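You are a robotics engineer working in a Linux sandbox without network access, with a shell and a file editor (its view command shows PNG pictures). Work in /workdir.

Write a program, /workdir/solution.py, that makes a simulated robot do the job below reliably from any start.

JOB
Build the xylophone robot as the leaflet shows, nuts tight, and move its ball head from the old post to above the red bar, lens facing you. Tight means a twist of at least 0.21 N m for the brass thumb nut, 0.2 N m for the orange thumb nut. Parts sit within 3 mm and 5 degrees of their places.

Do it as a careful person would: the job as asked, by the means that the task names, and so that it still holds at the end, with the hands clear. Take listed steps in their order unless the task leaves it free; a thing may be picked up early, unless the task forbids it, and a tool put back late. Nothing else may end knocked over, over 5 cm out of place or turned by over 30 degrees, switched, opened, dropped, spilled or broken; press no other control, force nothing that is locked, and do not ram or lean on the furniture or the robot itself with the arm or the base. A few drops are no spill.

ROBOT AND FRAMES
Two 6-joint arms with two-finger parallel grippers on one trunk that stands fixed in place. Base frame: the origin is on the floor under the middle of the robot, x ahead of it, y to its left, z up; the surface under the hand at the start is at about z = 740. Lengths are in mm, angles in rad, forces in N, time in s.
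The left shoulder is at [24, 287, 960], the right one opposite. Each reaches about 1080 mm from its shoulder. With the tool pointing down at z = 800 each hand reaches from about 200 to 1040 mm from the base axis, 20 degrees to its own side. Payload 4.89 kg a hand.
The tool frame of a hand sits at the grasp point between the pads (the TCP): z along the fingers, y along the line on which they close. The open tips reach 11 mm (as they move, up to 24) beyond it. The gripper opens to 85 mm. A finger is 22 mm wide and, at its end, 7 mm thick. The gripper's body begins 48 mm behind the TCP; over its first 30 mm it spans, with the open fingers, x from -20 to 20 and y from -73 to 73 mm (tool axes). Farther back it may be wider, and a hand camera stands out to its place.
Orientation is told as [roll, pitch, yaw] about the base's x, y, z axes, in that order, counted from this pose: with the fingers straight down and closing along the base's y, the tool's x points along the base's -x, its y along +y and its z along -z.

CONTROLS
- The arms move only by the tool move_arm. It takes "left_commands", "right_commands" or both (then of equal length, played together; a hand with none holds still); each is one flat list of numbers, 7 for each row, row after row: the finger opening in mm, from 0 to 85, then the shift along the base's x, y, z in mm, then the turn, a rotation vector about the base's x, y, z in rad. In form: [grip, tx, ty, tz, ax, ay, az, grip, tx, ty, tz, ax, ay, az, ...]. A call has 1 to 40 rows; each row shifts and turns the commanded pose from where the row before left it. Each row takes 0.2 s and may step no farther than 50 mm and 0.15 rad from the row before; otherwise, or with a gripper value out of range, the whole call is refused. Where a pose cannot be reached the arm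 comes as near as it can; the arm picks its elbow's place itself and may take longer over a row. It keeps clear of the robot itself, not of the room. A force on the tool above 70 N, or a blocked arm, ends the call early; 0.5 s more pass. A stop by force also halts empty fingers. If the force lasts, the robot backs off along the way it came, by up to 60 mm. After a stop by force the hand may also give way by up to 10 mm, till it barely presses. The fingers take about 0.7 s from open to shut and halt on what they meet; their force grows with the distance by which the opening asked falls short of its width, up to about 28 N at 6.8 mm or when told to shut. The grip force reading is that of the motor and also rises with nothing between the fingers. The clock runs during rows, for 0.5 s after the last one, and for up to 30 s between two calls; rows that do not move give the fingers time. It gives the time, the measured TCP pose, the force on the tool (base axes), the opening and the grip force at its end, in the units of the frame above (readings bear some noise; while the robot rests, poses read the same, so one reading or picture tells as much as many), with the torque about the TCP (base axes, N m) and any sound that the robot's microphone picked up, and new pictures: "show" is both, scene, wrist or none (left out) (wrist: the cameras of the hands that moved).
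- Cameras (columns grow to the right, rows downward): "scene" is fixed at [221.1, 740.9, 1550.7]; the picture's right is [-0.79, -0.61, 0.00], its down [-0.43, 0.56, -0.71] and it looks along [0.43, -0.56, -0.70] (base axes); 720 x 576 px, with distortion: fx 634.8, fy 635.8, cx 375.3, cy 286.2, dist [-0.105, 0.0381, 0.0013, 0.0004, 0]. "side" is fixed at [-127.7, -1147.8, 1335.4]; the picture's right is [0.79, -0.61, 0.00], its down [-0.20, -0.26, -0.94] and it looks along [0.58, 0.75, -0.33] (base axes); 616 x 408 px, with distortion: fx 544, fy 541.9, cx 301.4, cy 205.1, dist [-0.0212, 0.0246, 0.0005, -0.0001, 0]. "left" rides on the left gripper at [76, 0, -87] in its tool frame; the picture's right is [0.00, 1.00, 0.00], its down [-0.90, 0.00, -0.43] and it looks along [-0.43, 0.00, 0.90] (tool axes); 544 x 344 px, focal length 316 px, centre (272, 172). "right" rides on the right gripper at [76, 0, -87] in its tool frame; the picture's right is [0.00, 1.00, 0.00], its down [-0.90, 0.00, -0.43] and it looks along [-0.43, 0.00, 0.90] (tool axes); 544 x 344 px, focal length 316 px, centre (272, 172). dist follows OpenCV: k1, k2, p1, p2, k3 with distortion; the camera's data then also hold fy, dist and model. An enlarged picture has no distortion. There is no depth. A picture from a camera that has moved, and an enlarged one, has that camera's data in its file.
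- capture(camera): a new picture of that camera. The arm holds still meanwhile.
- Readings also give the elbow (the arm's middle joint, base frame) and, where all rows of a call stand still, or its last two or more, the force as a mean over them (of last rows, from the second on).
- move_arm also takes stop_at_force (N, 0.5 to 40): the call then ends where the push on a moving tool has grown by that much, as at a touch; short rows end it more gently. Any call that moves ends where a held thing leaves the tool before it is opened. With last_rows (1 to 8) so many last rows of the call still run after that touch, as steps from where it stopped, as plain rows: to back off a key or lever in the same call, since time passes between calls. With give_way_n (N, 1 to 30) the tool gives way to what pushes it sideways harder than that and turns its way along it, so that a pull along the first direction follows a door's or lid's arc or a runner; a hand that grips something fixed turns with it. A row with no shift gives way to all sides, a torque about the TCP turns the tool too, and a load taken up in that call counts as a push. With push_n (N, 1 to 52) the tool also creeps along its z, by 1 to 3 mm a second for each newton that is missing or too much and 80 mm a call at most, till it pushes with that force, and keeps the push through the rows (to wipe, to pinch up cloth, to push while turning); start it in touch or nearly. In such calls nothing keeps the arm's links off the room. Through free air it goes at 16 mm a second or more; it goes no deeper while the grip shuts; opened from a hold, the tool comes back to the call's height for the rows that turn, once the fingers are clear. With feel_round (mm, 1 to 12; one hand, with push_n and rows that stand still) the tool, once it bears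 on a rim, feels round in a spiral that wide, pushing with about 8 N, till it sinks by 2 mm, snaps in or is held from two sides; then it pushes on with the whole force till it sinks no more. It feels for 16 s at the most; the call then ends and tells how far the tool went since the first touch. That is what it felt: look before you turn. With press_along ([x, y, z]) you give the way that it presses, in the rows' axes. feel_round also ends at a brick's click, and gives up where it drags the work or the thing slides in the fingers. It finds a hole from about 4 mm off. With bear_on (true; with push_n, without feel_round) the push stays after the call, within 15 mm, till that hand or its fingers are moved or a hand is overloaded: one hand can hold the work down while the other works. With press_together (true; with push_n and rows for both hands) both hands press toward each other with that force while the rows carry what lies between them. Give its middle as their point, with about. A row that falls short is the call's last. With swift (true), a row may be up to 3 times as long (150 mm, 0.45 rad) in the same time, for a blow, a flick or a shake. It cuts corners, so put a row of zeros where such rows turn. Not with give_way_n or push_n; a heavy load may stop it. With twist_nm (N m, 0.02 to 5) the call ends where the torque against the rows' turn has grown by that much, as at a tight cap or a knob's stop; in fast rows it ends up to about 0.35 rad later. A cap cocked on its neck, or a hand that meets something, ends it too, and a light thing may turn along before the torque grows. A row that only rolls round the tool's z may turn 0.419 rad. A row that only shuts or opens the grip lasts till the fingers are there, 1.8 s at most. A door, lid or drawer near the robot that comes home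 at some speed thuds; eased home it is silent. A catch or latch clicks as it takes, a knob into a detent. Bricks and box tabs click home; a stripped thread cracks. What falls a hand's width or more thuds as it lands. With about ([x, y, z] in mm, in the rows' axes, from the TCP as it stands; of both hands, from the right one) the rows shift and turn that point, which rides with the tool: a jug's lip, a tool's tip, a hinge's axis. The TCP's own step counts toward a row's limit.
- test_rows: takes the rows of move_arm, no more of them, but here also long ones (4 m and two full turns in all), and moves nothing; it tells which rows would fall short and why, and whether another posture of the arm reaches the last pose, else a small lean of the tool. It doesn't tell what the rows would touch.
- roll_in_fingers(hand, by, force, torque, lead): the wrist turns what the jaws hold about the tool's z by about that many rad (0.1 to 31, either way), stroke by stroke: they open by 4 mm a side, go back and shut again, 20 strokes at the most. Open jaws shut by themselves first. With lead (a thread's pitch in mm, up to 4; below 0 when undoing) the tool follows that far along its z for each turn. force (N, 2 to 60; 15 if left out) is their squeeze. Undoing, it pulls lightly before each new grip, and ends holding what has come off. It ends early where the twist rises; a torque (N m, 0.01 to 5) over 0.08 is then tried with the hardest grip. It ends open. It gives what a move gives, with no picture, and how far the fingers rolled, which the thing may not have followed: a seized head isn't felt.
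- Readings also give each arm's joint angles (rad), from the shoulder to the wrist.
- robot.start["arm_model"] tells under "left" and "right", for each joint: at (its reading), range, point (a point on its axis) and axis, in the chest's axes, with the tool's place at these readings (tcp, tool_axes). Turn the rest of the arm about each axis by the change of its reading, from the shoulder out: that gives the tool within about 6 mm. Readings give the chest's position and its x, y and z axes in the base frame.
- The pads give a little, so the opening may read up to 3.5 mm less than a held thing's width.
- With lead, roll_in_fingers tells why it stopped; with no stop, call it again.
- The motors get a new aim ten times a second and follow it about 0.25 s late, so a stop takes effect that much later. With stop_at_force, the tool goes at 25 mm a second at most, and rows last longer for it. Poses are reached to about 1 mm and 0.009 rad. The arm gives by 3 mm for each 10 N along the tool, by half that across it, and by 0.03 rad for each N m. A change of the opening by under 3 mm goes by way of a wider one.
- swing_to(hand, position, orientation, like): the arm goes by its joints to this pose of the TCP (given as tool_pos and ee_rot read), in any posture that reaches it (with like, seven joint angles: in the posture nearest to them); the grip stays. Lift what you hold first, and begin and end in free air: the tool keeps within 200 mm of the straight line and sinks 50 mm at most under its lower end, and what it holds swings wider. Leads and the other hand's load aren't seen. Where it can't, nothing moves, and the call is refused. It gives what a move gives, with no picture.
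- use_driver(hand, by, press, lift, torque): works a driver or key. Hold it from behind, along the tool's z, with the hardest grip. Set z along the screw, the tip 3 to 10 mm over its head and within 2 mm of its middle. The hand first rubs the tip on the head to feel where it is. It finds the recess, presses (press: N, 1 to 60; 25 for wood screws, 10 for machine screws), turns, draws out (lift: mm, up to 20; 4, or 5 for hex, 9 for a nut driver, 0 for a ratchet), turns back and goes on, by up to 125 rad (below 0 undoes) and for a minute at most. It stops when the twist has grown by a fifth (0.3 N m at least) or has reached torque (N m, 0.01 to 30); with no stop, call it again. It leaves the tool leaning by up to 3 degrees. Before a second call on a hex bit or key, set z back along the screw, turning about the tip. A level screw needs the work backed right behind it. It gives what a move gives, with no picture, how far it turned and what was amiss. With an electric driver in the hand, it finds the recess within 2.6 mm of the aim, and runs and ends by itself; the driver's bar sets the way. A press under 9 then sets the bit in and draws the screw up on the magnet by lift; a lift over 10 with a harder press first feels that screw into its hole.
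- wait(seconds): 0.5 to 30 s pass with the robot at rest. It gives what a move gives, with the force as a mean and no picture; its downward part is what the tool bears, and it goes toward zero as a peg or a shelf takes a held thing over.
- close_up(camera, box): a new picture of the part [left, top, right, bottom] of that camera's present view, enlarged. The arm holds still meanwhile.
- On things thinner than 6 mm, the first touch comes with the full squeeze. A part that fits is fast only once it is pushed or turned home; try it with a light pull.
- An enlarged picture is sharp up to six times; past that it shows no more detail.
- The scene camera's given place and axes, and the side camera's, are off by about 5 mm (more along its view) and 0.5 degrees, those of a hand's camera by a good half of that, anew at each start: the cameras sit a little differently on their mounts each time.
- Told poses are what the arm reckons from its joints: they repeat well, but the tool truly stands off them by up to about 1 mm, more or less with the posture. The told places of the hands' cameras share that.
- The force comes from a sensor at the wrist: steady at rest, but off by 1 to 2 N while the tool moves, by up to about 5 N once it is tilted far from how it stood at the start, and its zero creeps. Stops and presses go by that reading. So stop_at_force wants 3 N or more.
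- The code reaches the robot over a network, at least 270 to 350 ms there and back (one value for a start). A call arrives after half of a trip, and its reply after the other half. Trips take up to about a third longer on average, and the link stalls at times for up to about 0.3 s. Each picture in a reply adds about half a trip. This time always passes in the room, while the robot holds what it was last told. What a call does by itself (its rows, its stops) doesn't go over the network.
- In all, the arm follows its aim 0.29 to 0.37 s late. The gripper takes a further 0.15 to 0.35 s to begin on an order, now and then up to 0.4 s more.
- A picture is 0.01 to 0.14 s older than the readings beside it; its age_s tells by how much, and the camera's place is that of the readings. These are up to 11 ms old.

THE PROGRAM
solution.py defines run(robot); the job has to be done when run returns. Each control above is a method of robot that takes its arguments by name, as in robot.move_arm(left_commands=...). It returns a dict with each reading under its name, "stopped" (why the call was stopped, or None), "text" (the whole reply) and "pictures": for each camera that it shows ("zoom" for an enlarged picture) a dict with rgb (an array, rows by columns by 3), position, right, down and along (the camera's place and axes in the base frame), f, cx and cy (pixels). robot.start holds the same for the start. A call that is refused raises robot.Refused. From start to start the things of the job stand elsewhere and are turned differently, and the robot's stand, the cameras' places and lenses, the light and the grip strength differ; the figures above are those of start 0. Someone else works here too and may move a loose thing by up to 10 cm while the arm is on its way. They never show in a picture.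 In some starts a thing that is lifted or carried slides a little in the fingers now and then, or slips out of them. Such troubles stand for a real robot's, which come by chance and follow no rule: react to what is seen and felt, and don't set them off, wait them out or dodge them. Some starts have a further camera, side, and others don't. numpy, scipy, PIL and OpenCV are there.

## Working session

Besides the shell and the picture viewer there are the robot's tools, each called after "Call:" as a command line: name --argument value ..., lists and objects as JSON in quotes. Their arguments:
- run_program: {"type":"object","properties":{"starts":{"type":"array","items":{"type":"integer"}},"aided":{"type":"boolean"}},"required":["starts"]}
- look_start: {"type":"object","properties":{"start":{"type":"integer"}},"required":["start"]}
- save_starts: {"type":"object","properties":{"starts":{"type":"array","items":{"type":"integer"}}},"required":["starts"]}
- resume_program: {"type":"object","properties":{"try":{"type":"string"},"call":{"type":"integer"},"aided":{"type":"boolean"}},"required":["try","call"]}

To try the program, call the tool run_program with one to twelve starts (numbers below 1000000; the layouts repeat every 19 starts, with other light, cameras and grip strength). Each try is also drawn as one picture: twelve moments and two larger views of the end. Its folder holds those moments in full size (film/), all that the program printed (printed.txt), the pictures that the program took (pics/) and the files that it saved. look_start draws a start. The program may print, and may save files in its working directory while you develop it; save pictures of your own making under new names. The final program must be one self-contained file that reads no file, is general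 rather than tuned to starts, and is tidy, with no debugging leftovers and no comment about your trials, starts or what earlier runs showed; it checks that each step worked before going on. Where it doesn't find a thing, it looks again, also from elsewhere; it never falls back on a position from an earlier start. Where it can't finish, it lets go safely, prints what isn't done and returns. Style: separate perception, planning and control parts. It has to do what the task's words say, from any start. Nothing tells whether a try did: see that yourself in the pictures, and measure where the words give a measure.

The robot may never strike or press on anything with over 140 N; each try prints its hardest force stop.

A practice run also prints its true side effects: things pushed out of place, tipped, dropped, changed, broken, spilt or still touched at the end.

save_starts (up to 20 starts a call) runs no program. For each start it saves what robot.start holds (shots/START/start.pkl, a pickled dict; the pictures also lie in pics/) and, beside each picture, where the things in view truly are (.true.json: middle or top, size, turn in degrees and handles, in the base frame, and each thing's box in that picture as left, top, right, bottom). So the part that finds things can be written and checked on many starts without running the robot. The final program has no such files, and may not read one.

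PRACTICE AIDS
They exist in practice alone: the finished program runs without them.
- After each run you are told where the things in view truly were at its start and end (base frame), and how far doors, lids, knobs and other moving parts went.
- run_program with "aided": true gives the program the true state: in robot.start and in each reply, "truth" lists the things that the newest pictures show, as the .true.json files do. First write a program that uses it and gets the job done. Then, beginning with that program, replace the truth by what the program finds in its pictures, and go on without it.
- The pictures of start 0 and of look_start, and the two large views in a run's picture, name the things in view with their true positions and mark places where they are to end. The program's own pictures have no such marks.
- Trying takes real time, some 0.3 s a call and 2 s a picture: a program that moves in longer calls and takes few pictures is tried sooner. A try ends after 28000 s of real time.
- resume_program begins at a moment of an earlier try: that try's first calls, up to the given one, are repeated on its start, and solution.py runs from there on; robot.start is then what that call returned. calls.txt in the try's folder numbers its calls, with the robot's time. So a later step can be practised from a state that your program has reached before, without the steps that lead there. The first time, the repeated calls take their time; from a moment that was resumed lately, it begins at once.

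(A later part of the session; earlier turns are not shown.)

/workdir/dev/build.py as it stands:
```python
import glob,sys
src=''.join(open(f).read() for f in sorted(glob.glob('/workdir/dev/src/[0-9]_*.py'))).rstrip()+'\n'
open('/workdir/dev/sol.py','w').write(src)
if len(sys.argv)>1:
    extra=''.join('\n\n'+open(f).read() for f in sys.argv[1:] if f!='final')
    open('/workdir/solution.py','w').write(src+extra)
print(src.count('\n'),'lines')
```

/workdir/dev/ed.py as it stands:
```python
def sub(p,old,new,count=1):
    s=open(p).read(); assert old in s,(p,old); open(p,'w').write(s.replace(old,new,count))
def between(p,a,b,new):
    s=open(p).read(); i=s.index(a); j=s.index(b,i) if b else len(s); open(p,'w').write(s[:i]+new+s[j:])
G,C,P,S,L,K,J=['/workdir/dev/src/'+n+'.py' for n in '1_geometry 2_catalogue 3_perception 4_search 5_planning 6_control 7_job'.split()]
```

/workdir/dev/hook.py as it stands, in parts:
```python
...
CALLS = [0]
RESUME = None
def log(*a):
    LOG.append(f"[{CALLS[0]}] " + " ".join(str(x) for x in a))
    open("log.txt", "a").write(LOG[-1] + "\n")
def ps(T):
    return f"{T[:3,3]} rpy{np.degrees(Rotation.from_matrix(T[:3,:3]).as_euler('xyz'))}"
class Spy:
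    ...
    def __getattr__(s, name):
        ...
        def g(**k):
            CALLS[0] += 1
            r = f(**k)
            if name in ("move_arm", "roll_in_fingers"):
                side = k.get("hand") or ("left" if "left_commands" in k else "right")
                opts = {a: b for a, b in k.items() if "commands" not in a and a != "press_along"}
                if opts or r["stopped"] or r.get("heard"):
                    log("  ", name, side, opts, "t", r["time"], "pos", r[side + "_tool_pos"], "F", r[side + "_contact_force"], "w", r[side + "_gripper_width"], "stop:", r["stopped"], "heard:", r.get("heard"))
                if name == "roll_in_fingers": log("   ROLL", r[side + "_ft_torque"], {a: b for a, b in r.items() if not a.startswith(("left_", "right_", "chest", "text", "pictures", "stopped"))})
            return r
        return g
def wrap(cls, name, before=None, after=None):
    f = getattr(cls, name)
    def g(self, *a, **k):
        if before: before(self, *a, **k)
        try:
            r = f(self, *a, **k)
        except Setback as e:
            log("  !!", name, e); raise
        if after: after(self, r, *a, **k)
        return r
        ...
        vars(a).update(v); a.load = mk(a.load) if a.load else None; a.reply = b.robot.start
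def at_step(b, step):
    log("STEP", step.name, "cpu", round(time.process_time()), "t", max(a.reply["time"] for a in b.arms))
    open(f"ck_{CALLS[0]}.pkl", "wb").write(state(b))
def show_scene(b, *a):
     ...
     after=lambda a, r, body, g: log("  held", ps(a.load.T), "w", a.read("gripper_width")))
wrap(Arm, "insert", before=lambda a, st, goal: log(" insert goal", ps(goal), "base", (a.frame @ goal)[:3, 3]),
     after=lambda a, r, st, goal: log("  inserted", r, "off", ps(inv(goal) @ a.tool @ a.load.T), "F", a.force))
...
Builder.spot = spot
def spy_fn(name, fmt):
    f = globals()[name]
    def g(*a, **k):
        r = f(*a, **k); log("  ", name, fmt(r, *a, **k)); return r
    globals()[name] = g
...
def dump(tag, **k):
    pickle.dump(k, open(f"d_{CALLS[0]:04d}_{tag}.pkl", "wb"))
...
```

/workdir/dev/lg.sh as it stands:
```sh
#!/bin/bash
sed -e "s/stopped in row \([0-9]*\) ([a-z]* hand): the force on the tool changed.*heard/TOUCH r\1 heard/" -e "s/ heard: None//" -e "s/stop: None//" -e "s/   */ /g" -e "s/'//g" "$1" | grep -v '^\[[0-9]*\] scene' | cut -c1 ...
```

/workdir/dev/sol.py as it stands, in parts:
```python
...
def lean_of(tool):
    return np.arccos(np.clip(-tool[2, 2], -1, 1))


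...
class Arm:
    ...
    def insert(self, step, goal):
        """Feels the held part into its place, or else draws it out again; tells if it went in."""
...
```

Call:
run_program --starts '[0,3,4,6,8]'

```text
start 0: the program ran to its end; ended at 1029 s after 336 calls; force stops 0; side effects: none; picture: runs/018_start0/film.png
truly, at the start (base frame, mm): neck column middle [796.0, -100.0, 767.0], turned 95.0 degrees; lower neck link middle [724.0, -340.0, 758.0], turned -100.0 degrees; upper neck link middle [468.0, -219.0, 758.0], turned 35.0 degrees; head collar middle [854.0, -477.0, 746.0], turned -106.0 degrees; ball head middle [740.0, -221.0, 832.0], turned 180.0 degrees; striker carriage middle [885.0, 444.0, 755.0], turned 137.0 degrees; striker solenoid middle [791.0, 103.0, 760.0], turned 140.0 degrees; striker mallet middle [647.0, 215.0, 757.0], turned -92.0 degrees; striker carriage middle [367.0, 315.0, 755.0], turned 115.0 degrees; striker solenoid middle [760.0, 174.0, 760.0], turned -57.0 degrees; striker mallet middle [649.0, 277.0, 757.0], turned -92.0 degrees; striker carriage middle [678.0, 403.0, 755.0], turned -73.0 degrees; striker solenoid middle [749.0, 269.0, 760.0], turned 153.0 degrees; striker mallet middle [652.0, 339.0, 757.0], turned -92.0 degrees; brass thumb nut middle [627.0, -420.0, 747.0], turned -157.0 degrees; orange thumb nut middle [699.0, -509.0, 747.0], turned -49.0 degrees
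truly, at the end (base frame, mm): neck column middle [736.0, -116.0, 807.0], turned 111.0 degrees; lower neck link middle [706.0, -146.0, 853.0], turned -136.0 degrees; upper neck link middle [646.0, -145.0, 865.0], turned 134.0 degrees; head collar middle [617.0, -115.0, 865.0], turned -76.0 degrees; ball head middle [615.0, -115.0, 897.0], turned -91.0 degrees; striker carriage middle [739.0, 49.0, 795.0], turned -91.0 degrees; striker solenoid middle [755.0, 115.0, 815.0], turned 126.0 degrees; striker mallet middle [676.0, -17.0, 801.0], turned -91.0 degrees; striker carriage middle [739.0, 115.0, 795.0], turned -90.0 degrees; striker solenoid middle [755.0, 49.0, 815.0], turned -6.0 degrees; striker mallet middle [676.0, 115.0, 801.0], turned -90.0 degrees; striker carriage middle [739.0, -17.0, 795.0], turned -90.0 degrees; striker solenoid middle [755.0, -16.0, 815.0], turned 138.0 degrees; striker mallet middle [676.0, 49.0, 801.0], turned -90.0 degrees; brass thumb nut middle [736.0, -116.0, 854.0], turned 146.0 degrees; orange thumb nut middle [676.0, -176.0, 866.0], turned -33.0 degrees
the upper link is not where it was seen
the xylophone robot is built

start 3: the program ran to its end; ended at 1142 s after 372 calls; force stops 0; side effects: none; picture: runs/018_start3/film.png
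truly, at the start (base frame, mm): neck column middle [943.0, -437.0, 767.0], turned 147.0 degrees; lower neck link middle [399.0, -143.0, 758.0], turned -57.0 degrees; upper neck link middle [669.0, -522.0, 758.0], turned -83.0 degrees; head collar middle [815.0, -183.0, 746.0], turned 88.0 degrees; ball head middle [740.0, -221.0, 832.0], turned 180.0 degrees; striker carriage middle [601.0, 410.0, 755.0], turned 136.0 degrees; striker solenoid middle [812.0, -46.0, 760.0], turned -76.0 degrees; striker mallet middle [576.0, 191.0, 757.0], turned -99.0 degrees; striker carriage middle [686.0, 436.0, 755.0], turned -160.0 degrees; striker solenoid middle [839.0, 401.0, 760.0], turned 141.0 degrees; striker mallet middle [586.0, 252.0, 757.0], turned -99.0 degrees; striker carriage middle [872.0, 265.0, 755.0], turned 129.0 degrees; striker solenoid middle [724.0, 263.0, 760.0], turned -105.0 degrees; striker mallet middle [597.0, 313.0, 757.0], turned -99.0 degrees; brass thumb nut middle [578.0, -530.0, 747.0], turned 37.0 degrees; orange thumb nut middle [846.0, -336.0, 747.0], turned -77.0 degrees
truly, at the end (base frame, mm): neck column middle [736.0, -116.0, 807.0], turned 163.0 degrees; lower neck link middle [706.0, -146.0, 853.0], turned -136.0 degrees; upper neck link middle [646.0, -145.0, 865.0], turned 134.0 degrees; head collar middle [616.0, -114.0, 865.0], turned 31.0 degrees; ball head middle [615.0, -114.0, 897.0], turned -90.0 degrees; striker carriage middle [739.0, 49.0, 795.0], turned -90.0 degrees; striker solenoid middle [756.0, 49.0, 815.0], turned -72.0 degrees; striker mallet middle [676.0, 115.0, 801.0], turned -90.0 degrees; striker carriage middle [739.0, -17.0, 795.0], turned -90.0 degrees; striker solenoid middle [755.0, 115.0, 815.0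], turned 125.0 degrees; striker mallet middle [676.0, -17.0, 801.0], turned -90.0 degrees; striker carriage middle [739.0, 115.0, 795.0], turned -90.0 degrees; striker solenoid middle [756.0, -17.0, 815.0], turned -121.0 degrees; striker mallet middle [676.0, 50.0, 801.0], turned -91.0 degrees; brass thumb nut middle [736.0, -116.0, 854.0], turned -22.0 degrees; orange thumb nut middle [675.0, -175.0, 866.0], turned -54.0 degrees
the solenoid slipped out of the fingers
the xylophone robot is built

start 4: the program ran to its end; ended at 1028 s after 365 calls; force stops 0; side effects: none; picture: runs/018_start4/film.png
truly, at the start (base frame, mm): neck column middle [784.0, -261.0, 767.0], turned 136.0 degrees; lower neck link middle [728.0, -381.0, 758.0], turned 0.0 degrees; upper neck link middle [759.0, -324.0, 758.0], turned -175.0 degrees; head collar middle [902.0, -396.0, 746.0], turned -12.0 degrees; ball head middle [790.0, -171.0, 832.0], turned 180.0 degrees; striker carriage middle [846.0, 224.0, 755.0], turned -174.0 degrees; striker solenoid middle [838.0, 153.0, 760.0], turned 87.0 degrees; striker mallet middle [580.0, 235.0, 757.0], turned -78.0 degrees; striker carriage middle [855.0, 347.0, 755.0], turned -88.0 degrees; striker solenoid middle [591.0, 433.0, 760.0], turned -129.0 degrees; striker mallet middle [568.0, 296.0, 757.0], turned -78.0 degrees; striker carriage middle [753.0, 385.0, 755.0], turned -174.0 degrees; striker solenoid middle [701.0, 434.0, 760.0], turned 40.0 degrees; striker mallet middle [555.0, 357.0, 757.0], turned -78.0 degrees; brass thumb nut middle [1001.0, -371.0, 747.0], turned 163.0 degrees; orange thumb nut middle [497.0, -245.0, 747.0], turned 77.0 degrees
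truly, at the end (base frame, mm): neck column middle [786.0, -66.0, 807.0], turned 127.0 degrees; lower neck link middle [756.0, -96.0, 853.0], turned -136.0 degrees; upper neck link middle [696.0, -95.0, 865.0], turned 134.0 degrees; head collar middle [666.0, -64.0, 865.0], turned -87.0 degrees; ball head middle [665.0, -65.0, 897.0], turned -90.0 degrees; striker carriage middle [789.0, 165.0, 795.0], turned -90.0 degrees; striker solenoid middle [806.0, 166.0, 815.0], turned 81.0 degrees; striker mallet middle [726.0, 165.0, 801.0], turned -91.0 degrees; striker carriage middle [789.0, 32.0, 795.0], turned -90.0 degrees; striker solenoid middle [805.0, 32.0, 815.0], turned -146.0 degrees; striker mallet middle [726.0, 99.0, 801.0], turned -91.0 degrees; striker carriage middle [789.0, 99.0, 795.0], turned -90.0 degrees; striker solenoid middle [805.0, 99.0, 815.0], turned 34.0 degrees; striker mallet middle [726.0, 32.0, 801.0], turned -90.0 degrees; brass thumb nut middle [786.0, -66.0, 854.0], turned 146.0 degrees; orange thumb nut middle [725.0, -126.0, 866.0], turned 108.0 degrees
the carriage is not where it was seen
the collar slipped out of the fingers
the xylophone robot is built

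start 6: the program ran to its end; ended at 1058 s after 351 calls; force stops 0; side effects: none; picture: runs/018_start6/film.png
truly, at the start (base frame, mm): neck column middle [841.0, 46.0, 767.0], turned 29.0 degrees; lower neck link middle [867.0, -192.0, 758.0], turned -175.0 degrees; upper neck link middle [549.0, -254.0, 758.0], turned 99.0 degrees; head collar middle [946.0, -381.0, 746.0], turned -169.0 degrees; ball head middle [790.0, -71.0, 832.0], turned 180.0 degrees; striker carriage middle [466.0, 207.0, 755.0], turned -70.0 degrees; striker solenoid middle [556.0, 274.0, 760.0], turned 23.0 degrees; striker mallet middle [656.0, 343.0, 757.0], turned -92.0 degrees; striker carriage middle [764.0, 388.0, 755.0], turned -9.0 degrees; striker solenoid middle [947.0, 447.0, 760.0], turned 167.0 degrees; striker mallet middle [658.0, 405.0, 757.0], turned -92.0 degrees; striker carriage middle [471.0, 410.0, 755.0], turned 95.0 degrees; striker solenoid middle [460.0, 334.0, 760.0], turned -151.0 degrees; striker mallet middle [661.0, 467.0, 757.0], turned -92.0 degrees; brass thumb nut middle [666.0, -157.0, 747.0], turned 167.0 degrees; orange thumb nut middle [731.0, -365.0, 747.0], turned -112.0 degrees
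truly, at the end (base frame, mm): neck column middle [786.0, 34.0, 807.0], turned 14.0 degrees; lower neck link middle [756.0, 4.0, 853.0], turned -136.0 degrees; upper neck link middle [696.0, 5.0, 865.0], turned 134.0 degrees; head collar middle [667.0, 36.0, 865.0], turned 175.0 degrees; ball head middle [666.0, 36.0, 897.0], turned -90.0 degrees; striker carriage middle [789.0, 133.0, 795.0], turned -90.0 degrees; striker solenoid middle [806.0, 200.0, 815.0], turned 35.0 degrees; striker mallet middle [726.0, 134.0, 801.0], turned -91.0 degrees; striker carriage middle [789.0, 199.0, 795.0], turned -90.0 degrees; striker solenoid middle [805.0, 265.0, 815.0], turned 156.0 degrees; striker mallet middle [726.0, 265.0, 801.0], turned -91.0 degrees; striker carriage middle [789.0, 265.0, 795.0], turned -90.0 degrees; striker solenoid middle [805.0, 134.0, 815.0], turned -169.0 degrees; striker mallet middle [726.0, 200.0, 801.0], turned -91.0 degrees; brass thumb nut middle [786.0, 34.0, 854.0], turned 123.0 degrees; orange thumb nut middle [725.0, -26.0, 866.0], turned -77.0 degrees
the carriage slipped out of the fingers
the xylophone robot is built

start 8: the program ran to its end; ended at 1085 s after 352 calls; force stops 0; side effects: none; picture: runs/018_start8/film.png
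truly, at the start (base frame, mm): neck column middle [582.0, -221.0, 767.0], turned 166.0 degrees; lower neck link middle [886.0, -543.0, 758.0], turned -33.0 degrees; upper neck link middle [715.0, -449.0, 758.0], turned -176.0 degrees; head collar middle [665.0, -390.0, 746.0], turned -76.0 degrees; ball head middle [790.0, -271.0, 832.0], turned 180.0 degrees; striker carriage middle [742.0, 341.0, 755.0], turned 4.0 degrees; striker solenoid middle [505.0, 72.0, 760.0], turned -49.0 degrees; striker mallet middle [677.0, 135.0, 757.0], turned -93.0 degrees; striker carriage middle [872.0, 391.0, 755.0], turned 17.0 degrees; striker solenoid middle [797.0, 386.0, 760.0], turned -23.0 degrees; striker mallet middle [680.0, 197.0, 757.0], turned -93.0 degrees; striker carriage middle [902.0, 196.0, 755.0], turned 81.0 degrees; striker solenoid middle [594.0, 308.0, 760.0], turned -64.0 degrees; striker mallet middle [683.0, 259.0, 757.0], turned -93.0 degrees; brass thumb nut middle [640.0, -548.0, 747.0], turned -93.0 degrees; orange thumb nut middle [457.0, -214.0, 747.0], turned 114.0 degrees
truly, at the end (base frame, mm): neck column middle [786.0, -166.0, 807.0], turned 166.0 degrees; lower neck link middle [756.0, -196.0, 853.0], turned -135.0 degrees; upper neck link middle [696.0, -196.0, 865.0], turned 134.0 degrees; head collar middle [667.0, -165.0, 865.0], turned -75.0 degrees; ball head middle [665.0, -165.0, 897.0], turned -90.0 degrees; striker carriage middle [789.0, -67.0, 795.0], turned -90.0 degrees; striker solenoid middle [805.0, -67.0, 815.0], turned -32.0 degrees; striker mallet middle [726.0, -67.0, 801.0], turned -91.0 degrees; striker carriage middle [789.0, -1.0, 795.0], turned -90.0 degrees; striker solenoid middle [805.0, 66.0, 815.0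], turned -39.0 degrees; striker mallet middle [726.0, 65.0, 801.0], turned -90.0 degrees; striker carriage middle [789.0, 65.0, 795.0], turned -90.0 degrees; striker solenoid middle [805.0, -1.0, 815.0], turned -82.0 degrees; striker mallet middle [726.0, -1.0, 801.0], turned -90.0 degrees; brass thumb nut middle [786.0, -166.0, 854.0], turned -161.0 degrees; orange thumb nut middle [726.0, -226.0, 866.0], turned 134.0 degrees
the upper link slipped out of the fingers
the xylophone robot is built
```

```bash
cd /workdir; for s in 0 3 4 6 8; do echo "== $s"; dev/lg.sh runs/018_start$s/log.txt 230 | grep -E -A7 '!!' | grep -v -E 'move_arm|register' | head -24; tail -1 runs/018_start$s/log.txt; done
```

```text
== 0
[336] END cpu 105
== 3
[119] !! take the solenoid slipped out of the fingers
[119] search (solenoid, 0.4) [76.33 68.97 68.43]
[126] spot solenoid 16905 cpu 44 0.70 [75. 67. 20.] up [0. 0. 1.] | 0.48 [-122. 164. 54.] up [ 0.58 -0.05 0.81] | 0.44 [-84. 196. 51.] up [ 0.49 -0.01 -0.87]
[132] spot solenoid 83 cpu 3 0.67 [75. 67. 20.] up [0. 0. 1.]
[134] take right solenoid [75.6 66.78 0. ] rpy[0. 0. 0.56] sure 0.65 cost 2.4 w 18 open 32 lean 0.00
[138] held [ 0.43 0. 45.67] rpy[-179.86 0.08 -165.12] w 18.0
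[372] END cpu 157
== 4
[365] END cpu 137
== 6
[53] !! take the carriage slipped out of the fingers
[53] search (carriage, 0.4) [-319.18 173.26 54.13]
[59] spot carriage 15910 cpu 79 0.74 [-317. 157. 16.] up [0. 0. 1.]
[65] spot carriage 145 cpu 14 0.78 [-317. 157. 16.] up [0. 0. 1.]
[67] take left carriage [-317.24 156.85 0. ] rpy[ 0. 0. 22.32] sure 0.75 cost 1.4 w 28 open 42 lean 0.00
[71] held [-0.69 0. 31.88] rpy[-179.94 0.17 -179.87] w 27.9
[74] fit_in_hand carriage sup 0.97 seen 335 d [-0.64 -0.09 0.76] [-0.15 -0.27 -0.05]
[351] END cpu 196
== 8
[352] END cpu 238
```

View /workdir/runs/018_start3/film.png

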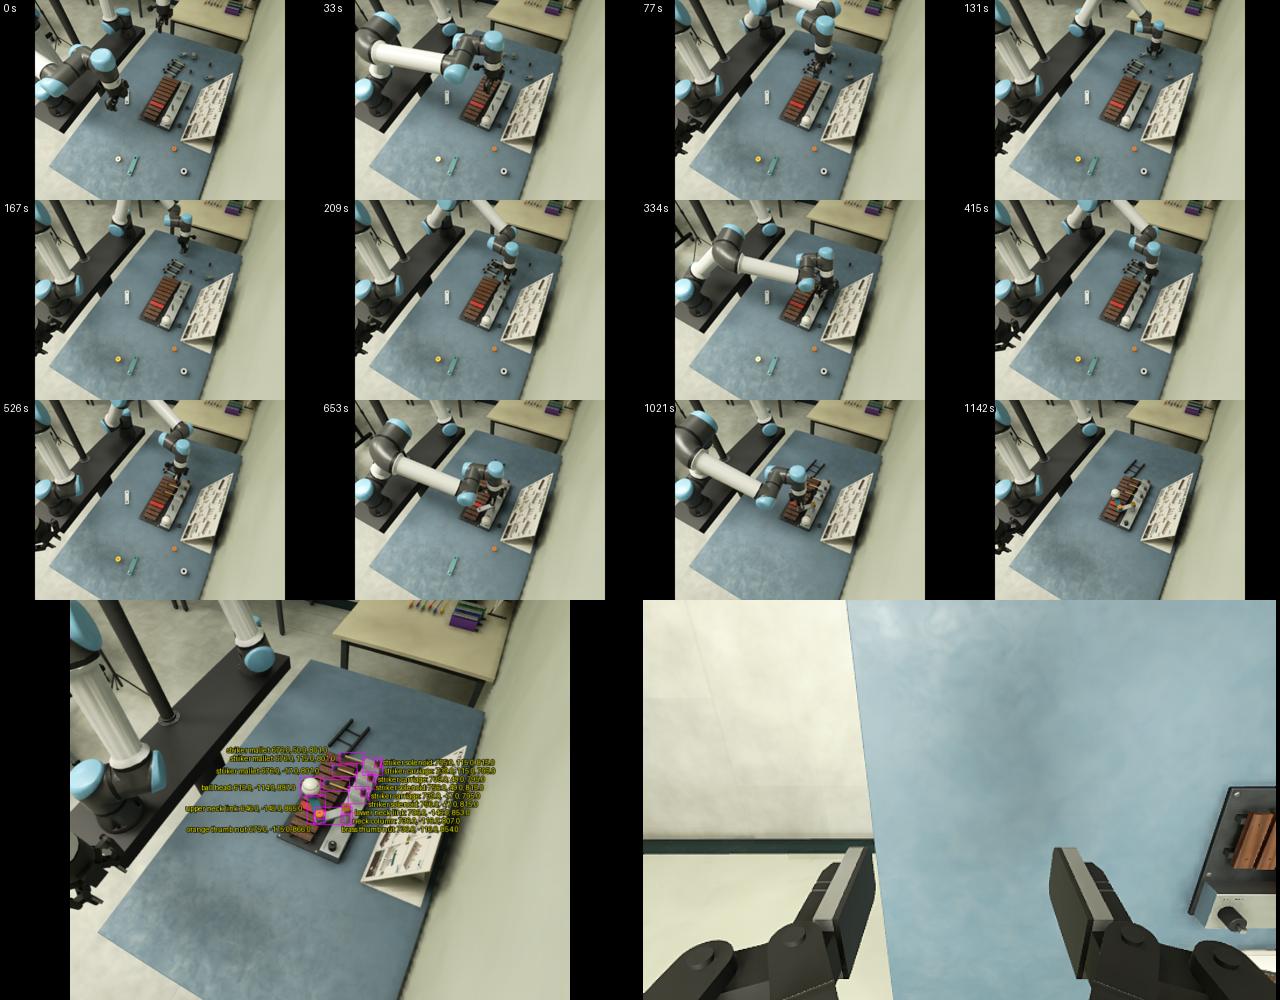

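```bash
cd /workdir; for s in 0 4 8; do echo "== $s"; dev/lg.sh runs/018_start$s/log.txt 200 | grep -E 'search|spot|review|set_down|left the|STEP (collar|upper|brass|orange|head)' | cut -c1-200; done; dev/lg.sh runs/018_start8/log.txt 220 | sed -n '/STEP upper/,/STEP orange/p'
```

```text
== 0
[148] review -rack[-77. 392. 8.] +rack[-77. 391. 8.]0.64
[229] STEP brass nut cpu 89 t 491.3
[253] STEP upper link cpu 92 t 697.4
[255] review -upper link[-269. -102. 18.] +upper link[-268. -102. 18.]0.48
[274] STEP orange nut cpu 94 t 737.4
[294] STEP collar cpu 97 t 947.8
[317] STEP head cpu 101 t 987.2
== 4
[64] review -carriage[-35. 451. 16.] +carriage[-117. 397. 16.]0.77
[237] STEP brass nut cpu 107 t 473.5
[243] set_down [-240. -300. 0.] rpy[0. 0. 0.]
[268] STEP upper link cpu 115 t 693.0
[284] STEP orange nut cpu 117 t 718.3
[304] STEP collar cpu 120 t 908.9
[311] move_arm right {} t 924.9 pos [717.1, -211.9, 890.8] F [-1.1, -0.5, 1.1] w 0.0 stop: stopped in row 11 (right hand): the held thing left the tool; the commanded pose is now the measured one
[312] search (collar, 0.4) [ 20.4 -232.06 113.37]
[318] spot collar 16894 cpu 4 0.84 [ 47. -258. 6.] up [0. 0. 1.] | 0.44 [-125. -132. 20.] up [ 0.99 -0.01 -0.17] | 0.43 [-119. -121. 20.] up [ 0.93 -0.01 0.38]
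[324] spot collar 61 cpu 2 0.83 [ 48. -258. 6.] up [0. 0. 1.]
[346] STEP head cpu 133 t 989.3
== 8
[237] STEP brass nut cpu 85 t 484.8
[257] STEP upper link cpu 88 t 687.6
[264] move_arm right {} t 703.4 pos [689.1, -316.8, 882.0] F [0.2, -0.7, -1.1] w 0.0 stop: stopped in row 9 (right hand): the held thing left the tool; the commanded pose is now the measured one
[265] search (upper link, 0.4) [ -65.54 -215.61 106.56]
[271] spot upper link 16898 cpu 108 0.76 [ -77. -255. 18.] up [0. 0. 1.]
[277] spot upper link 287 cpu 27 0.77 [ -76. -255. 18.] up [0. 0. 1.] | 0.35 [ -88. -253. 8.] up [ 0.15 -0.01 -0.99]
[293] STEP orange nut cpu 227 t 814.8
[313] STEP collar cpu 230 t 1013.8
[333] STEP head cpu 234 t 1045.0
[257] STEP upper link cpu 88 t 687.6
[259] take right upper link [ -28.72 -280.26 0. ] rpy[ 0. 0. -175.72] sure 0.71 cost 2.0 w 28 open 42 lean 0.00
[261] move_arm right {stop_at_force: 5} t 696.7 pos [751.7, -447.0, 767.0] F [-0.4, -0.4, -0.8] w 41.6 
[263] held [-5.59 0. 26.27] rpy[-179.71 0.17 -0.05] w 28.0
[264] move_arm right {} t 703.4 pos [689.1, -316.8, 882.0] F [0.2, -0.7, -1.1] w 0.0 stop: stopped in row 9 (right hand): the held thing left the tool; the commanded pose is now the measured one
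[265] search (upper link, 0.4) [ -65.54 -215.61 106.56]
[271] spot upper link 16898 cpu 108 0.76 [ -77. -255. 18.] up [0. 0. 1.]
[277] spot upper link 287 cpu 27 0.77 [ -76. -255. 18.] up [0. 0. 1.] | 0.35 [ -88. -253. 8.] up [ 0.15 -0.01 -0.99]
[279] take right upper link [ -34.13 -258.07 0. ] rpy[ 0. 0. 176.19] sure 0.70 cost 2.0 w 28 open 42 lean 0.00
[281] move_arm right {stop_at_force: 5} t 797.1 pos [747.0, -424.3, 768.0] F [-0.4, -0.7, -0.6] w 42.0 
[283] held [-4.88 0. 27.27] rpy[-179.89 -0.17 -0.04] w 28.0
[285] register [-0.59 -0.43 0.08]
[285] remeasure lower link [-0.43 0.61 0. ] rpy[ 0. 0. -0.24]
[286] fit_in_hand upper link sup 0.93 seen 290 d [ 0.15 -0.1 1.35] [-0.09 0.73 -0.21]
[286] insert goal [-59.51 -59.88 106.1 ] rpy[ 0. 0. 135.] base [ 725.57 -227.78 846.74]
[288] move_arm right {stop_at_force: 4} t 810.1 pos [722.2, -223.0, 874.9] F [-0.2, -0.6, 0.0] w 28.0 stop: TOUCH r8
[289] fit_in_hand upper link sup 0.93 seen 280 d [-0.04 0.01 -0.03] [-0.1 0.05 0.02]
[289] inserted True off [ 0.03 -0.17 -0.35] rpy[-0.36 -0.26 0.13] F [-0.2 -0.6 0. ]
[293] fit_in_place upper link sup 0.91 seen 377 d [-0.03 -0.25 -0.06] rpy[ 0. 0. -0.33]
[293] STEP orange nut cpu 227 t 814.8
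```

```bash
cd /workdir; cp -r dev/src dev/src_v2; python3 - <<'E'
import sys; sys.path.insert(0,'dev')
from ed import sub
H='/workdir/dev/hook.py'
sub(H,"RESUME = None\n","RESUME = None\nDROPS = {}\nSEED = 0\nARMED = [None]\nRNG = [None]\n")
sub(H,"""            CALLS[0] += 1
""","""            CALLS[0] += 1
            if name == "move_arm" and ARMED[0] is not None:
                key = "left_commands" if "left_commands" in k else "right_commands"
                rows = np.reshape(k[key], (-1, 7))
                if rows[0, 0] == 0 and abs(rows[:, 1:4]).sum() > 1:
                    n, w = ARMED[0]
                    if n >= len(rows): ARMED[0] = (n - len(rows), w)
                    else:
                        rows = np.r_[rows, np.zeros((9, 7))][:n + 9]
                        rows[n:n + 3, 0] = min(85, w + 8); rows[n + 6:, 1:] = 0
                        k = dict(k, **{key: [float(x) for x in rows.ravel()]}); ARMED[0] = None
                        log("   DROP at row", n)
""")
sub(H,"""wrap(Arm, "insert",""","""def arm_drop(a, body, g):
    if RNG[0] is None: RNG[0] = np.random.default_rng(SEED + int(abs(a.robot.start["left_tool_pos"][0] * 10)))
    if DROPS.get(CUR[0], 0) > 0 and FINAL[0]:
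        DROPS[CUR[0]] -= 1; ARMED[0] = (int(RNG[0].integers(1, 9)), g.width); PENDING[0] = ARMED[0]; ARMED[0] = None
CUR, FINAL, PENDING = [None], [True], [None]
wrap(Arm, "take", before=arm_drop)
def gripped(a, r, opening):
    if opening == 0 and PENDING[0]: ARMED[0], PENDING[0] = PENDING[0], None
    elif opening: ARMED[0] = None
wrap(Arm, "set_grip", after=gripped)
_plan_step = plan_step
def plan_step(*a):
    t = time.process_time(); p = _plan_step(*a); FINAL[0] = bool(p and p.is_final)
    if p is None or not p.is_final: log("   plan", None if p is None else f"regrasp {p.arm.side} cost {p.cost:.1f} lean {lean_of(p.grasp.tool):.2f} -> {ps(p.goal)}", f"cpu {time.process_time() - t:.0f}"); dump("plan", bodies=[dict(vars(b)) for b in a[0].bodies], views=[], step=a[2].name, goal=a[3], arms=[(x.side, x.frame, x.tool) for x in a[1]])
    return p
wrap(Arm, "insert",""")
sub(H,"""def at_step(b, step):
""","""def at_step(b, step):
    CUR[0] = step.name
""")
sub(H,"""def spy_fn(""","""_print = print
def print(*a):
    _print(*a); log("PRINT", *a)
def spy_fn(""")
E
cat > dev/go.sh <<'E'
#!/bin/bash
# usage: go.sh [checkpoint|-] [drops dict] [seed]
cd /workdir
cp dev/hook.py /tmp/hook.py
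if [ -n "$1" ] && [ "$1" != - ]; then sed -i "s#^RESUME = None#RESUME = '/workdir/$1'#" /tmp/hook.py; fi
if [ -n "$2" ]; then sed -i "s#^DROPS = {}#DROPS = $2#; s#^SEED = 0#SEED = ${3:-0}#" /tmp/hook.py; fi
python3 dev/build.py /tmp/hook.py
python3 -c "import solution"
E
ls runs/018_start0 | grep ck_ | tr '\n' ' '; grep STEP runs/018_start0/log.txt | cut -c1-30 | tr '\n' ';'; dev/go.sh - "{'solenoid 1':2,'solenoid 2':2,'solenoid 3':2,'mallet 1':2,'mallet 2':2,'mallet 3':2,'column':3,'brass nut':2,'head':2}"
```

```text
ck_114.pkl ck_130.pkl ck_146.pkl ck_162.pkl ck_178.pkl ck_194.pkl ck_211.pkl ck_229.pkl ck_253.pkl ck_274.pkl ck_294.pkl ck_317.pkl ck_46.pkl ck_64.pkl ck_80.pkl ck_97.pkl [46] STEP carriage 1 cpu 36 t ;[64] STEP carriage 2 cpu 39 t ;[80] STEP carriage 3 cpu 41 t ;[97] STEP solenoid 1 cpu 43 t ;[114] STEP solenoid 2 cpu 56 t;[130] STEP solenoid 3 cpu 65 t;[146] STEP mallet 1 cpu 71 t 3;[162] STEP mallet 2 cpu 75 t 3;[178] STEP mallet 3 cpu 78 t 3;[194] STEP column cpu 80 t 416;[211] STEP lower link cpu 86 t;[229] STEP brass nut cpu 89 t ;[253] STEP upper link cpu 92 t;[274] STEP orange nut cpu 94 t;[294] STEP collar cpu 97 t 947;[317] STEP head cpu 101 t 987.;1808 lines
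```

Call:
run_program --starts '[1,2,5]'

```text
start 1: the program ran to its end; ended at 1973 s after 671 calls; force stops 0; side effects: none; picture: runs/019_start1/film.png
truly, at the start (base frame, mm): neck column middle [631.0, -362.0, 767.0], turned 71.0 degrees; lower neck link middle [967.0, -272.0, 758.0], turned -139.0 degrees; upper neck link middle [684.0, -516.0, 758.0], turned -156.0 degrees; head collar middle [773.0, -291.0, 746.0], turned 120.0 degrees; ball head middle [790.0, -171.0, 832.0], turned 180.0 degrees; striker carriage middle [977.0, 382.0, 755.0], turned 110.0 degrees; striker solenoid middle [543.0, 194.0, 760.0], turned 18.0 degrees; striker mallet middle [656.0, 297.0, 757.0], turned -99.0 degrees; striker carriage middle [868.0, 373.0, 755.0], turned -172.0 degrees; striker solenoid middle [498.0, 305.0, 760.0], turned 140.0 degrees; striker mallet middle [665.0, 358.0, 757.0], turned -99.0 degrees; striker carriage middle [835.0, 491.0, 755.0], turned 102.0 degrees; striker solenoid middle [793.0, 239.0, 760.0], turned 131.0 degrees; striker mallet middle [674.0, 420.0, 757.0], turned -99.0 degrees; brass thumb nut middle [710.0, -262.0, 747.0], turned -131.0 degrees; orange thumb nut middle [632.0, -309.0, 747.0], turned -69.0 degrees
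truly, at the end (base frame, mm): neck column middle [631.0, -362.0, 767.0], turned 71.0 degrees; lower neck link middle [967.0, -272.0, 758.0], turned -139.0 degrees; upper neck link middle [684.0, -516.0, 758.0], turned -156.0 degrees; head collar middle [773.0, -291.0, 746.0], turned 120.0 degrees; ball head middle [790.0, -171.0, 832.0], turned 180.0 degrees; striker carriage middle [788.0, 165.0, 795.0], turned -90.0 degrees; striker solenoid middle [567.0, 190.0, 749.0], turned 83.0 degrees; striker mallet middle [656.0, 297.0, 757.0], turned -99.0 degrees; striker carriage middle [788.0, 33.0, 795.0], turned -90.0 degrees; striker solenoid middle [805.0, 33.0, 815.0], turned 50.0 degrees; striker mallet middle [665.0, 358.0, 757.0], turned -99.0 degrees; striker carriage middle [789.0, 98.0, 795.0], turned -90.0 degrees; striker solenoid middle [843.0, 376.0, 749.0], turned 160.0 degrees; striker mallet middle [674.0, 420.0, 757.0], turned -99.0 degrees; brass thumb nut middle [710.0, -262.0, 747.0], turned -131.0 degrees; orange thumb nut middle [632.0, -309.0, 747.0], turned -69.0 degrees
the solenoid slipped out of the fingers
the solenoid slipped out of the fingers
no solenoid is seen that the hands can take
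no solenoid is seen that the hands can take
no solenoid is seen that the hands can take
no solenoid is seen that the hands can take
no solenoid is seen that the hands can take
no solenoid is seen that the hands can take
no solenoid is seen that the hands can take
no solenoid is seen that the hands can take
no solenoid is seen that the hands can take
no solenoid is seen that the hands can take
no solenoid is seen that the hands can take
no solenoid is seen that the hands can take
giving up on the solenoid 2
not done: solenoid 2, solenoid 3, mallet 1, mallet 2, mallet 3, column, lower link, brass nut, upper link, orange nut, collar, head

start 2: the program ran to its end; ended at 764 s after 286 calls; force stops 0; side effects: none; picture: runs/019_start2/film.png
truly, at the start (base frame, mm): neck column middle [519.0, -222.0, 767.0], turned 153.0 degrees; lower neck link middle [482.0, 127.0, 758.0], turned 116.0 degrees; upper neck link middle [728.0, -388.0, 758.0], turned -159.0 degrees; head collar middle [925.0, -315.0, 746.0], turned 100.0 degrees; ball head middle [740.0, -71.0, 832.0], turned 180.0 degrees; striker carriage middle [867.0, 565.0, 755.0], turned 21.0 degrees; striker solenoid middle [681.0, 488.0, 760.0], turned -55.0 degrees; striker mallet middle [549.0, 373.0, 757.0], turned -109.0 degrees; striker carriage middle [744.0, 534.0, 755.0], turned -99.0 degrees; striker solenoid middle [803.0, 103.0, 760.0], turned 82.0 degrees; striker mallet middle [569.0, 432.0, 757.0], turned -109.0 degrees; striker carriage middle [452.0, 489.0, 755.0], turned 85.0 degrees; striker solenoid middle [779.0, 410.0, 760.0], turned 50.0 degrees; striker mallet middle [589.0, 490.0, 757.0], turned -109.0 degrees; brass thumb nut middle [751.0, -163.0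, 747.0], turned 48.0 degrees; orange thumb nut middle [475.0, 0.0, 747.0], turned -177.0 degrees
truly, at the end (base frame, mm): neck column middle [519.0, -222.0, 767.0], turned 153.0 degrees; lower neck link middle [482.0, 127.0, 758.0], turned 116.0 degrees; upper neck link middle [728.0, -388.0, 758.0], turned -159.0 degrees; head collar middle [925.0, -315.0, 746.0], turned 100.0 degrees; ball head middle [740.0, -71.0, 832.0], turned 180.0 degrees; striker carriage middle [738.0, 265.0, 795.0], turned -90.0 degrees; striker solenoid middle [681.0, 488.0, 760.0], turned -55.0 degrees; striker mallet middle [549.0, 373.0, 757.0], turned -109.0 degrees; striker carriage middle [738.0, 133.0, 795.0], turned -90.0 degrees; striker solenoid middle [803.0, 103.0, 760.0], turned 82.0 degrees; striker mallet middle [569.0, 432.0, 757.0], turned -109.0 degrees; striker carriage middle [738.0, 199.0, 795.0], turned -90.0 degrees; striker solenoid middle [778.0, 410.0, 760.0], turned 42.0 degrees; striker mallet middle [589.0, 490.0, 757.0], turned -109.0 degrees; brass thumb nut middle [751.0, -163.0, 747.0], turned 48.0 degrees; orange thumb nut middle [475.0, 0.0, 747.0], turned -177.0 degrees
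the solenoid slipped out of the fingers
the solenoid slipped out of the fingers
the solenoid is not where it was seen
the solenoid is not where it was seen
the solenoid is not where it was seen
the solenoid is not where it was seen
the solenoid is not where it was seen
the solenoid is not where it was seen
the solenoid is not where it was seen
the solenoid is not where it was seen
the solenoid is not where it was seen
the solenoid is not where it was seen
giving up on the solenoid 1
not done: solenoid 1, solenoid 2, solenoid 3, mallet 1, mallet 2, mallet 3, column, lower link, brass nut, upper link, orange nut, collar, head

start 5: the program ran to its end; ended at 610 s after 168 calls; force stops 0; side effects: none; picture: runs/019_start5/film.png
truly, at the start (base frame, mm): neck column middle [844.0, 43.0, 767.0], turned -79.0 degrees; lower neck link middle [767.0, -231.0, 758.0], turned -38.0 degrees; upper neck link middle [780.0, -375.0, 758.0], turned -132.0 degrees; head collar middle [674.0, -321.0, 746.0], turned -109.0 degrees; ball head middle [790.0, -121.0, 832.0], turned 180.0 degrees; striker carriage middle [921.0, 318.0, 755.0], turned 85.0 degrees; striker solenoid middle [506.0, 58.0, 760.0], turned -30.0 degrees; striker mallet middle [611.0, 301.0, 757.0], turned -97.0 degrees; striker carriage middle [909.0, 408.0, 755.0], turned -96.0 degrees; striker solenoid middle [590.0, 223.0, 760.0], turned -14.0 degrees; striker mallet middle [619.0, 363.0, 757.0], turned -97.0 degrees; striker carriage middle [756.0, 533.0, 755.0], turned -21.0 degrees; striker solenoid middle [763.0, 288.0, 760.0], turned -151.0 degrees; striker mallet middle [626.0, 424.0, 757.0], turned -97.0 degrees; brass thumb nut middle [855.0, -158.0, 747.0],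 turned 106.0 degrees; orange thumb nut middle [621.0, -354.0, 747.0], turned 164.0 degrees
truly, at the end (base frame, mm): neck column middle [844.0, 43.0, 767.0], turned -79.0 degrees; lower neck link middle [767.0, -231.0, 758.0], turned -38.0 degrees; upper neck link middle [780.0, -375.0, 758.0], turned -132.0 degrees; head collar middle [674.0, -321.0, 746.0], turned -109.0 degrees; ball head middle [790.0, -121.0, 832.0], turned 180.0 degrees; striker carriage middle [455.0, 194.0, 770.0], turned 0.0 degrees; striker solenoid middle [506.0, 58.0, 760.0], turned -30.0 degrees; striker mallet middle [611.0, 301.0, 757.0], turned -97.0 degrees; striker carriage middle [788.0, 83.0, 795.0], turned -90.0 degrees; striker solenoid middle [590.0, 223.0, 760.0], turned -14.0 degrees; striker mallet middle [619.0, 363.0, 757.0], turned -97.0 degrees; striker carriage middle [788.0, 149.0, 795.0], turned -90.0 degrees; striker solenoid middle [763.0, 288.0, 760.0], turned -151.0 degrees; striker mallet middle [626.0, 424.0, 757.0], turned -97.0 degrees; brass thumb nut middle [855.0, -158.0, 747.0], turned 106.0 degrees; orange thumb nut middle [621.0, -354.0, 747.0], turned 164.0 degrees
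the carriage slipped out of the fingers
solution.py:1682: UserWarning: Gimbal lock detected. Setting third angle to zero since it is not possible to uniquely determine all angles.
  plan = plan_step(self.scene, self.arms, step, self.goal_of(step))
solution.py:1854: UserWarning: Gimbal lock detected. Setting third angle to zero since it is not possible to uniquely determine all angles.
  if before: before(self, *a, **k)
the carriage is not where it was seen
the carriage is not where it was seen
the carriage is not where it was seen
the carriage is not where it was seen
the carriage is not where it was seen
the carriage is not where it was seen
the carriage is not where it was seen
the carriage is not where it was seen
the carriage is not where it was seen
the carriage is not where it was seen
giving up on the carriage 3
not done: carriage 3, solenoid 1, solenoid 2, solenoid 3, mallet 1, mallet 2, mallet 3, column, lower link, brass nut, upper link, orange nut, collar, head
```

```bash
cd /workdir; for s in 5 2; do echo "== $s"; dev/lg.sh runs/019_start$s/log.txt 230 | sed -n '/slipped/,$p' | grep -v -E 'register' | head -24; done; echo; dev/lg.sh runs/019_start1/log.txt 230 | sed -n '/slipped/,$p' | grep -E 'PRINT|spot|plan|search|set_down|take' | head -30
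```

```text
== 5
[88] PRINT the carriage slipped out of the fingers
[88] search (carriage, 0.4) [ 94.59 302.6 82.8 ]
[94] spot carriage 16737 cpu 188 0.76 [ 31. 290. 16.] up [ 0. -0. -1.] | 0.69 [ -3. 168. 84.] up [ 0.03 -1. -0.05] | 0.66 [ -4. 115. 90.] up [0.03 0.58 0.81]
[100] spot carriage 143 cpu 10 0.77 [ 31. 290. 16.] up [ 0. -0. -1.]
[100] plan regrasp left cost 34.3 lean 0.60 -> [-330. 225.5 30.35] rpy[ 90. -90. 0.] cpu 3
[102] plan regrasp left cost 33.1 lean 0.60 -> [-330. 225.5 30.35] rpy[ 90. -90. 0.] cpu 4
[102] take left carriage [ 30.73 290.3 31. ] rpy[180. 0. 158.66] sure 0.64 cost 9.9 w 28 open 35 lean 0.60
[104] move_arm left {stop_at_force: 5} t 276.0 pos [798.2, 281.1, 775.2] F [-0.6, -0.3, 0.0] w 34.7 
[106] held [-13.2 0. 14.94] rpy[-0. 34.49 -0.17] w 28.0
[106] set_down [-330. 225.5 30.35] rpy[ 90. -90. 0.]
[108] fit_in_hand carriage sup 0.97 seen 343 d [-1.94 -0.09 3.67] [0.06 2.16 0.18]
[109] move_arm left {stop_at_force: 3} t 290.4 pos [454.8, 214.5, 792.6] F [-1.2, 1.7, 0.3] w 28.0 stop: TOUCH r11
[111] plan regrasp left cost 14.0 lean 0.60 -> [-330. 210. 0.] rpy[ 0. 0. -0.] cpu 12
[113] review -carriage[-330. 210. 30.]
[113] PRINT the carriage is not where it was seen
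[113] search (carriage, -0.4) [-330. 210. 30.35]
[119] spot carriage 15569 cpu 47 0.63 [-331. 211. 30.] up [-1. 0. 0.]
[125] spot carriage 142 cpu 10 0.64 [-331. 211. 30.] up [-1. 0. 0.]
[125] plan regrasp left cost 13.8 lean 0.60 -> [-330. 210. 0.] rpy[ 0. 0. 45.] cpu 11
[127] review -carriage[-331. 211. 30.]
[127] PRINT the carriage is not where it was seen
[127] search (carriage, 0.0) [-330.76 210.66 30.35]
[133] spot carriage 15541 cpu 45 0.63 [-331. 211. 30.] up [-1. 0. 0.]
[139] spot carriage 141 cpu 7 0.65 [-331. 211. 30.] up [-1. 0. 0.]
== 2
[104] !! take the solenoid slipped out of the fingers
[104] !! take the solenoid slipped out of the fingers
[104] PRINT the solenoid slipped out of the fingers
[104] search (solenoid, 0.4) [ 43.19 375.21 67.7 ]
[110] spot solenoid 16900 cpu 21 0.79 [ 43. 375. 20.] up [0. 0. 1.] | 0.65 [-158. 461. 26.] up [ 0.8 -0.07 -0.59] | 0.54 [-88. 205. 54.] up [0.59 0.06 0.8 ]
[116] spot solenoid 82 cpu 3 0.79 [ 43. 375. 20.] up [0. 0. 1.]
[118] take left solenoid [ 42.97 375.21 0. ] rpy[0. 0. 1.13] sure 0.80 cost 2.4 w 18 open 32 lean 0.00
[120] move_arm left {stop_at_force: 5} t 292.8 pos [778.6, 410.3, 786.0] F [0.0, 0.3, 0.8] w 32.1 
[122] held [-0.22 0. 45.71] rpy[-179.83 0.05 -105.22] w 18.0
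[123] DROP at row 1
[124] PRINT the solenoid slipped out of the fingers
[137] review -mallet[-146. 456. 17.]
[139] review +solenoid[-94. 471. 20.]0.30
[141] PRINT the solenoid is not where it was seen
[157] PRINT the solenoid is not where it was seen
[173] PRINT the solenoid is not where it was seen
[189] PRINT the solenoid is not where it was seen
[205] PRINT the solenoid is not where it was seen
[221] PRINT the solenoid is not where it was seen
[237] PRINT the solenoid is not where it was seen
[253] PRINT the solenoid is not where it was seen
[269] PRINT the solenoid is not where it was seen
[285] PRINT the solenoid is not where it was seen
[285] !! do giving up on the solenoid 1

[102] PRINT the solenoid slipped out of the fingers
[102] search (solenoid, 0.4) [ 12.89 201.37 110.25]
[108] spot solenoid 16892 cpu 33 0.49 [-73. 358. 37.] up [ 0.38 0.02 -0.92] | 0.45 [-79. 332. 38.] up [0.52 0.03 0.85] | 0.44 [-76. 70. 54.] up [0.58 0.01 0.81]
[114] spot solenoid 82 cpu 3 0.33 [-77. 357. 35.] up [ 0.5 -0.04 -0.87]
[120] spot solenoid 81 cpu 2 0.38 [-82. 342. 35.] up [-0.01 0.07 -1. ]
[126] spot solenoid 81 cpu 4 0.36 [-80. 83. 52.] up [ 0.51 0.04 -0.86] | 0.24 [-85. 57. 49.] up [ 0.54 0.03 -0.84] | 0.23 [-70. 58. 51.] up [ 0.47 -0.04 -0.88]
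[145] spot solenoid 117480 cpu 118 0.55 [-41. 241. 22.] up [ 0.65 0. -0.76] | 0.54 [-166. 93. 41.] up [ 1. 0. -0.03] | 0.52 [-180. 231. 54.] up [0.53 0.07 0.85]
[152] spot solenoid 83 cpu 2 0.33 [-41. 241. 22.] up [ 0.67 0.01 -0.74] | 0.22 [-46. 255. 29.] up [ 0.58 -0.02 0.82]
[158] spot solenoid 86 cpu 4 0.32 [-162. 84. 51.] up [ 0.5 0.02 -0.87] | 0.24 [-164. 106. 42.] up [ 0.98 -0.01 -0.2 ] | 0.23 [-177. 98. 25.] up [ 0.24 0.04 -0.97]
[164] spot solenoid 82 cpu 3 0.37 [-170. 226. 42.] up [ 1. -0. 0.03] | 0.30 [-170. 240. 48.] up [ 0.54 -0. -0.84]
[166] take left solenoid [-242.97 260.03 0. ] rpy[ 0. 0. -0.19] sure 0.80 cost 1.9 w 18 open 32 lean 0.00
[171] !! take the solenoid slipped out of the fingers
[171] !! take the solenoid slipped out of the fingers
[171] PRINT the solenoid slipped out of the fingers
[173] take left solenoid [-287.79 370.75 0. ] rpy[ 0. 0. -1.2] sure 0.82 cost 1.5 w 18 open 32 lean 0.00
[187] search (solenoid, 0.4) [-287.21 371.11 20.25]
[193] spot solenoid 16698 cpu 19 0.50 [-173. 187. 54.] up [0.52 0.01 0.85] | 0.46 [-156. 436. 37.] up [ 0.22 0. -0.97] | 0.45 [-179. 251. 25.] up [ 0.3 -0.06 -0.95]
[199] spot solenoid 83 cpu 3 0.34 [-169. 174. 52.] up [ 0.51 0.03 -0.86] | 0.30 [-173. 201. 41.] up [ 1. -0. 0.06] | 0.24 [-160. 194. 55.] up [0.52 0.01 0.85]
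[205] spot solenoid 83 cpu 3 0.34 [-166. 431. 45.] up [ 0.52 0.03 -0.85] | 0.34 [-154. 445. 38.] up [ 0.32 -0.01 0.95]
[211] spot solenoid 82 cpu 2 0.34 [-177. 257. 23.] up [0. 0.03 1. ] | 0.29 [-174. 241. 43.] up [ 1. 0.01 -0.07]
[230] spot solenoid 117480 cpu 104 0.65 [-72. 427. 37.] up [ 0.26 -0.01 -0.97] | 0.60 [-175. 356. 36.] up [ 0.31 -0.01 -0.95] | 0.54 [-41. 241. 22.] up [ 0.66 0.02 -0.76]
[237] spot solenoid 83 cpu 3 0.35 [-73. 420. 36.] up [ 0.48 -0.01 -0.88] | 0.25 [-80. 440. 38.] up [0.46 0. 0.89]
[243] spot solenoid 82 cpu 3 0.35 [-163. 356. 36.] up [-0.02 0.03 -1. ] | 0.31 [-177. 366. 44.] up [ 0.51 -0. -0.86]
[249] spot solenoid 83 cpu 3 0.31 [-41. 237. 23.] up [ 0.67 0.01 -0.74] | 0.24 [-45. 255. 26.] up [ 0.54 -0.02 0.84]
[249] plan None cpu 0
[249] PRINT no solenoid is seen that the hands can take
[249] search (solenoid, -0.4) None
[268] spot solenoid 117480 cpu 110 0.65 [ 59. 455. 18.] up [ 0.41 -0.08 -0.91] | 0.61 [-168. 128. 42.] up [ 1. 0. -0.01] | 0.57 [-168. 40. 51.] up [ 0.48 0. -0.88]
[275] spot solenoid 82 cpu 2 0.39 [ 61. 458. 18.] up [ 0.48 -0. -0.88]
[281] spot solenoid 82 cpu 3 0.33 [-161. 133. 41.] up [1. 0. 0.04] | 0.27 [-174. 120. 49.] up [ 0.29 0.02 -0.96]
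```

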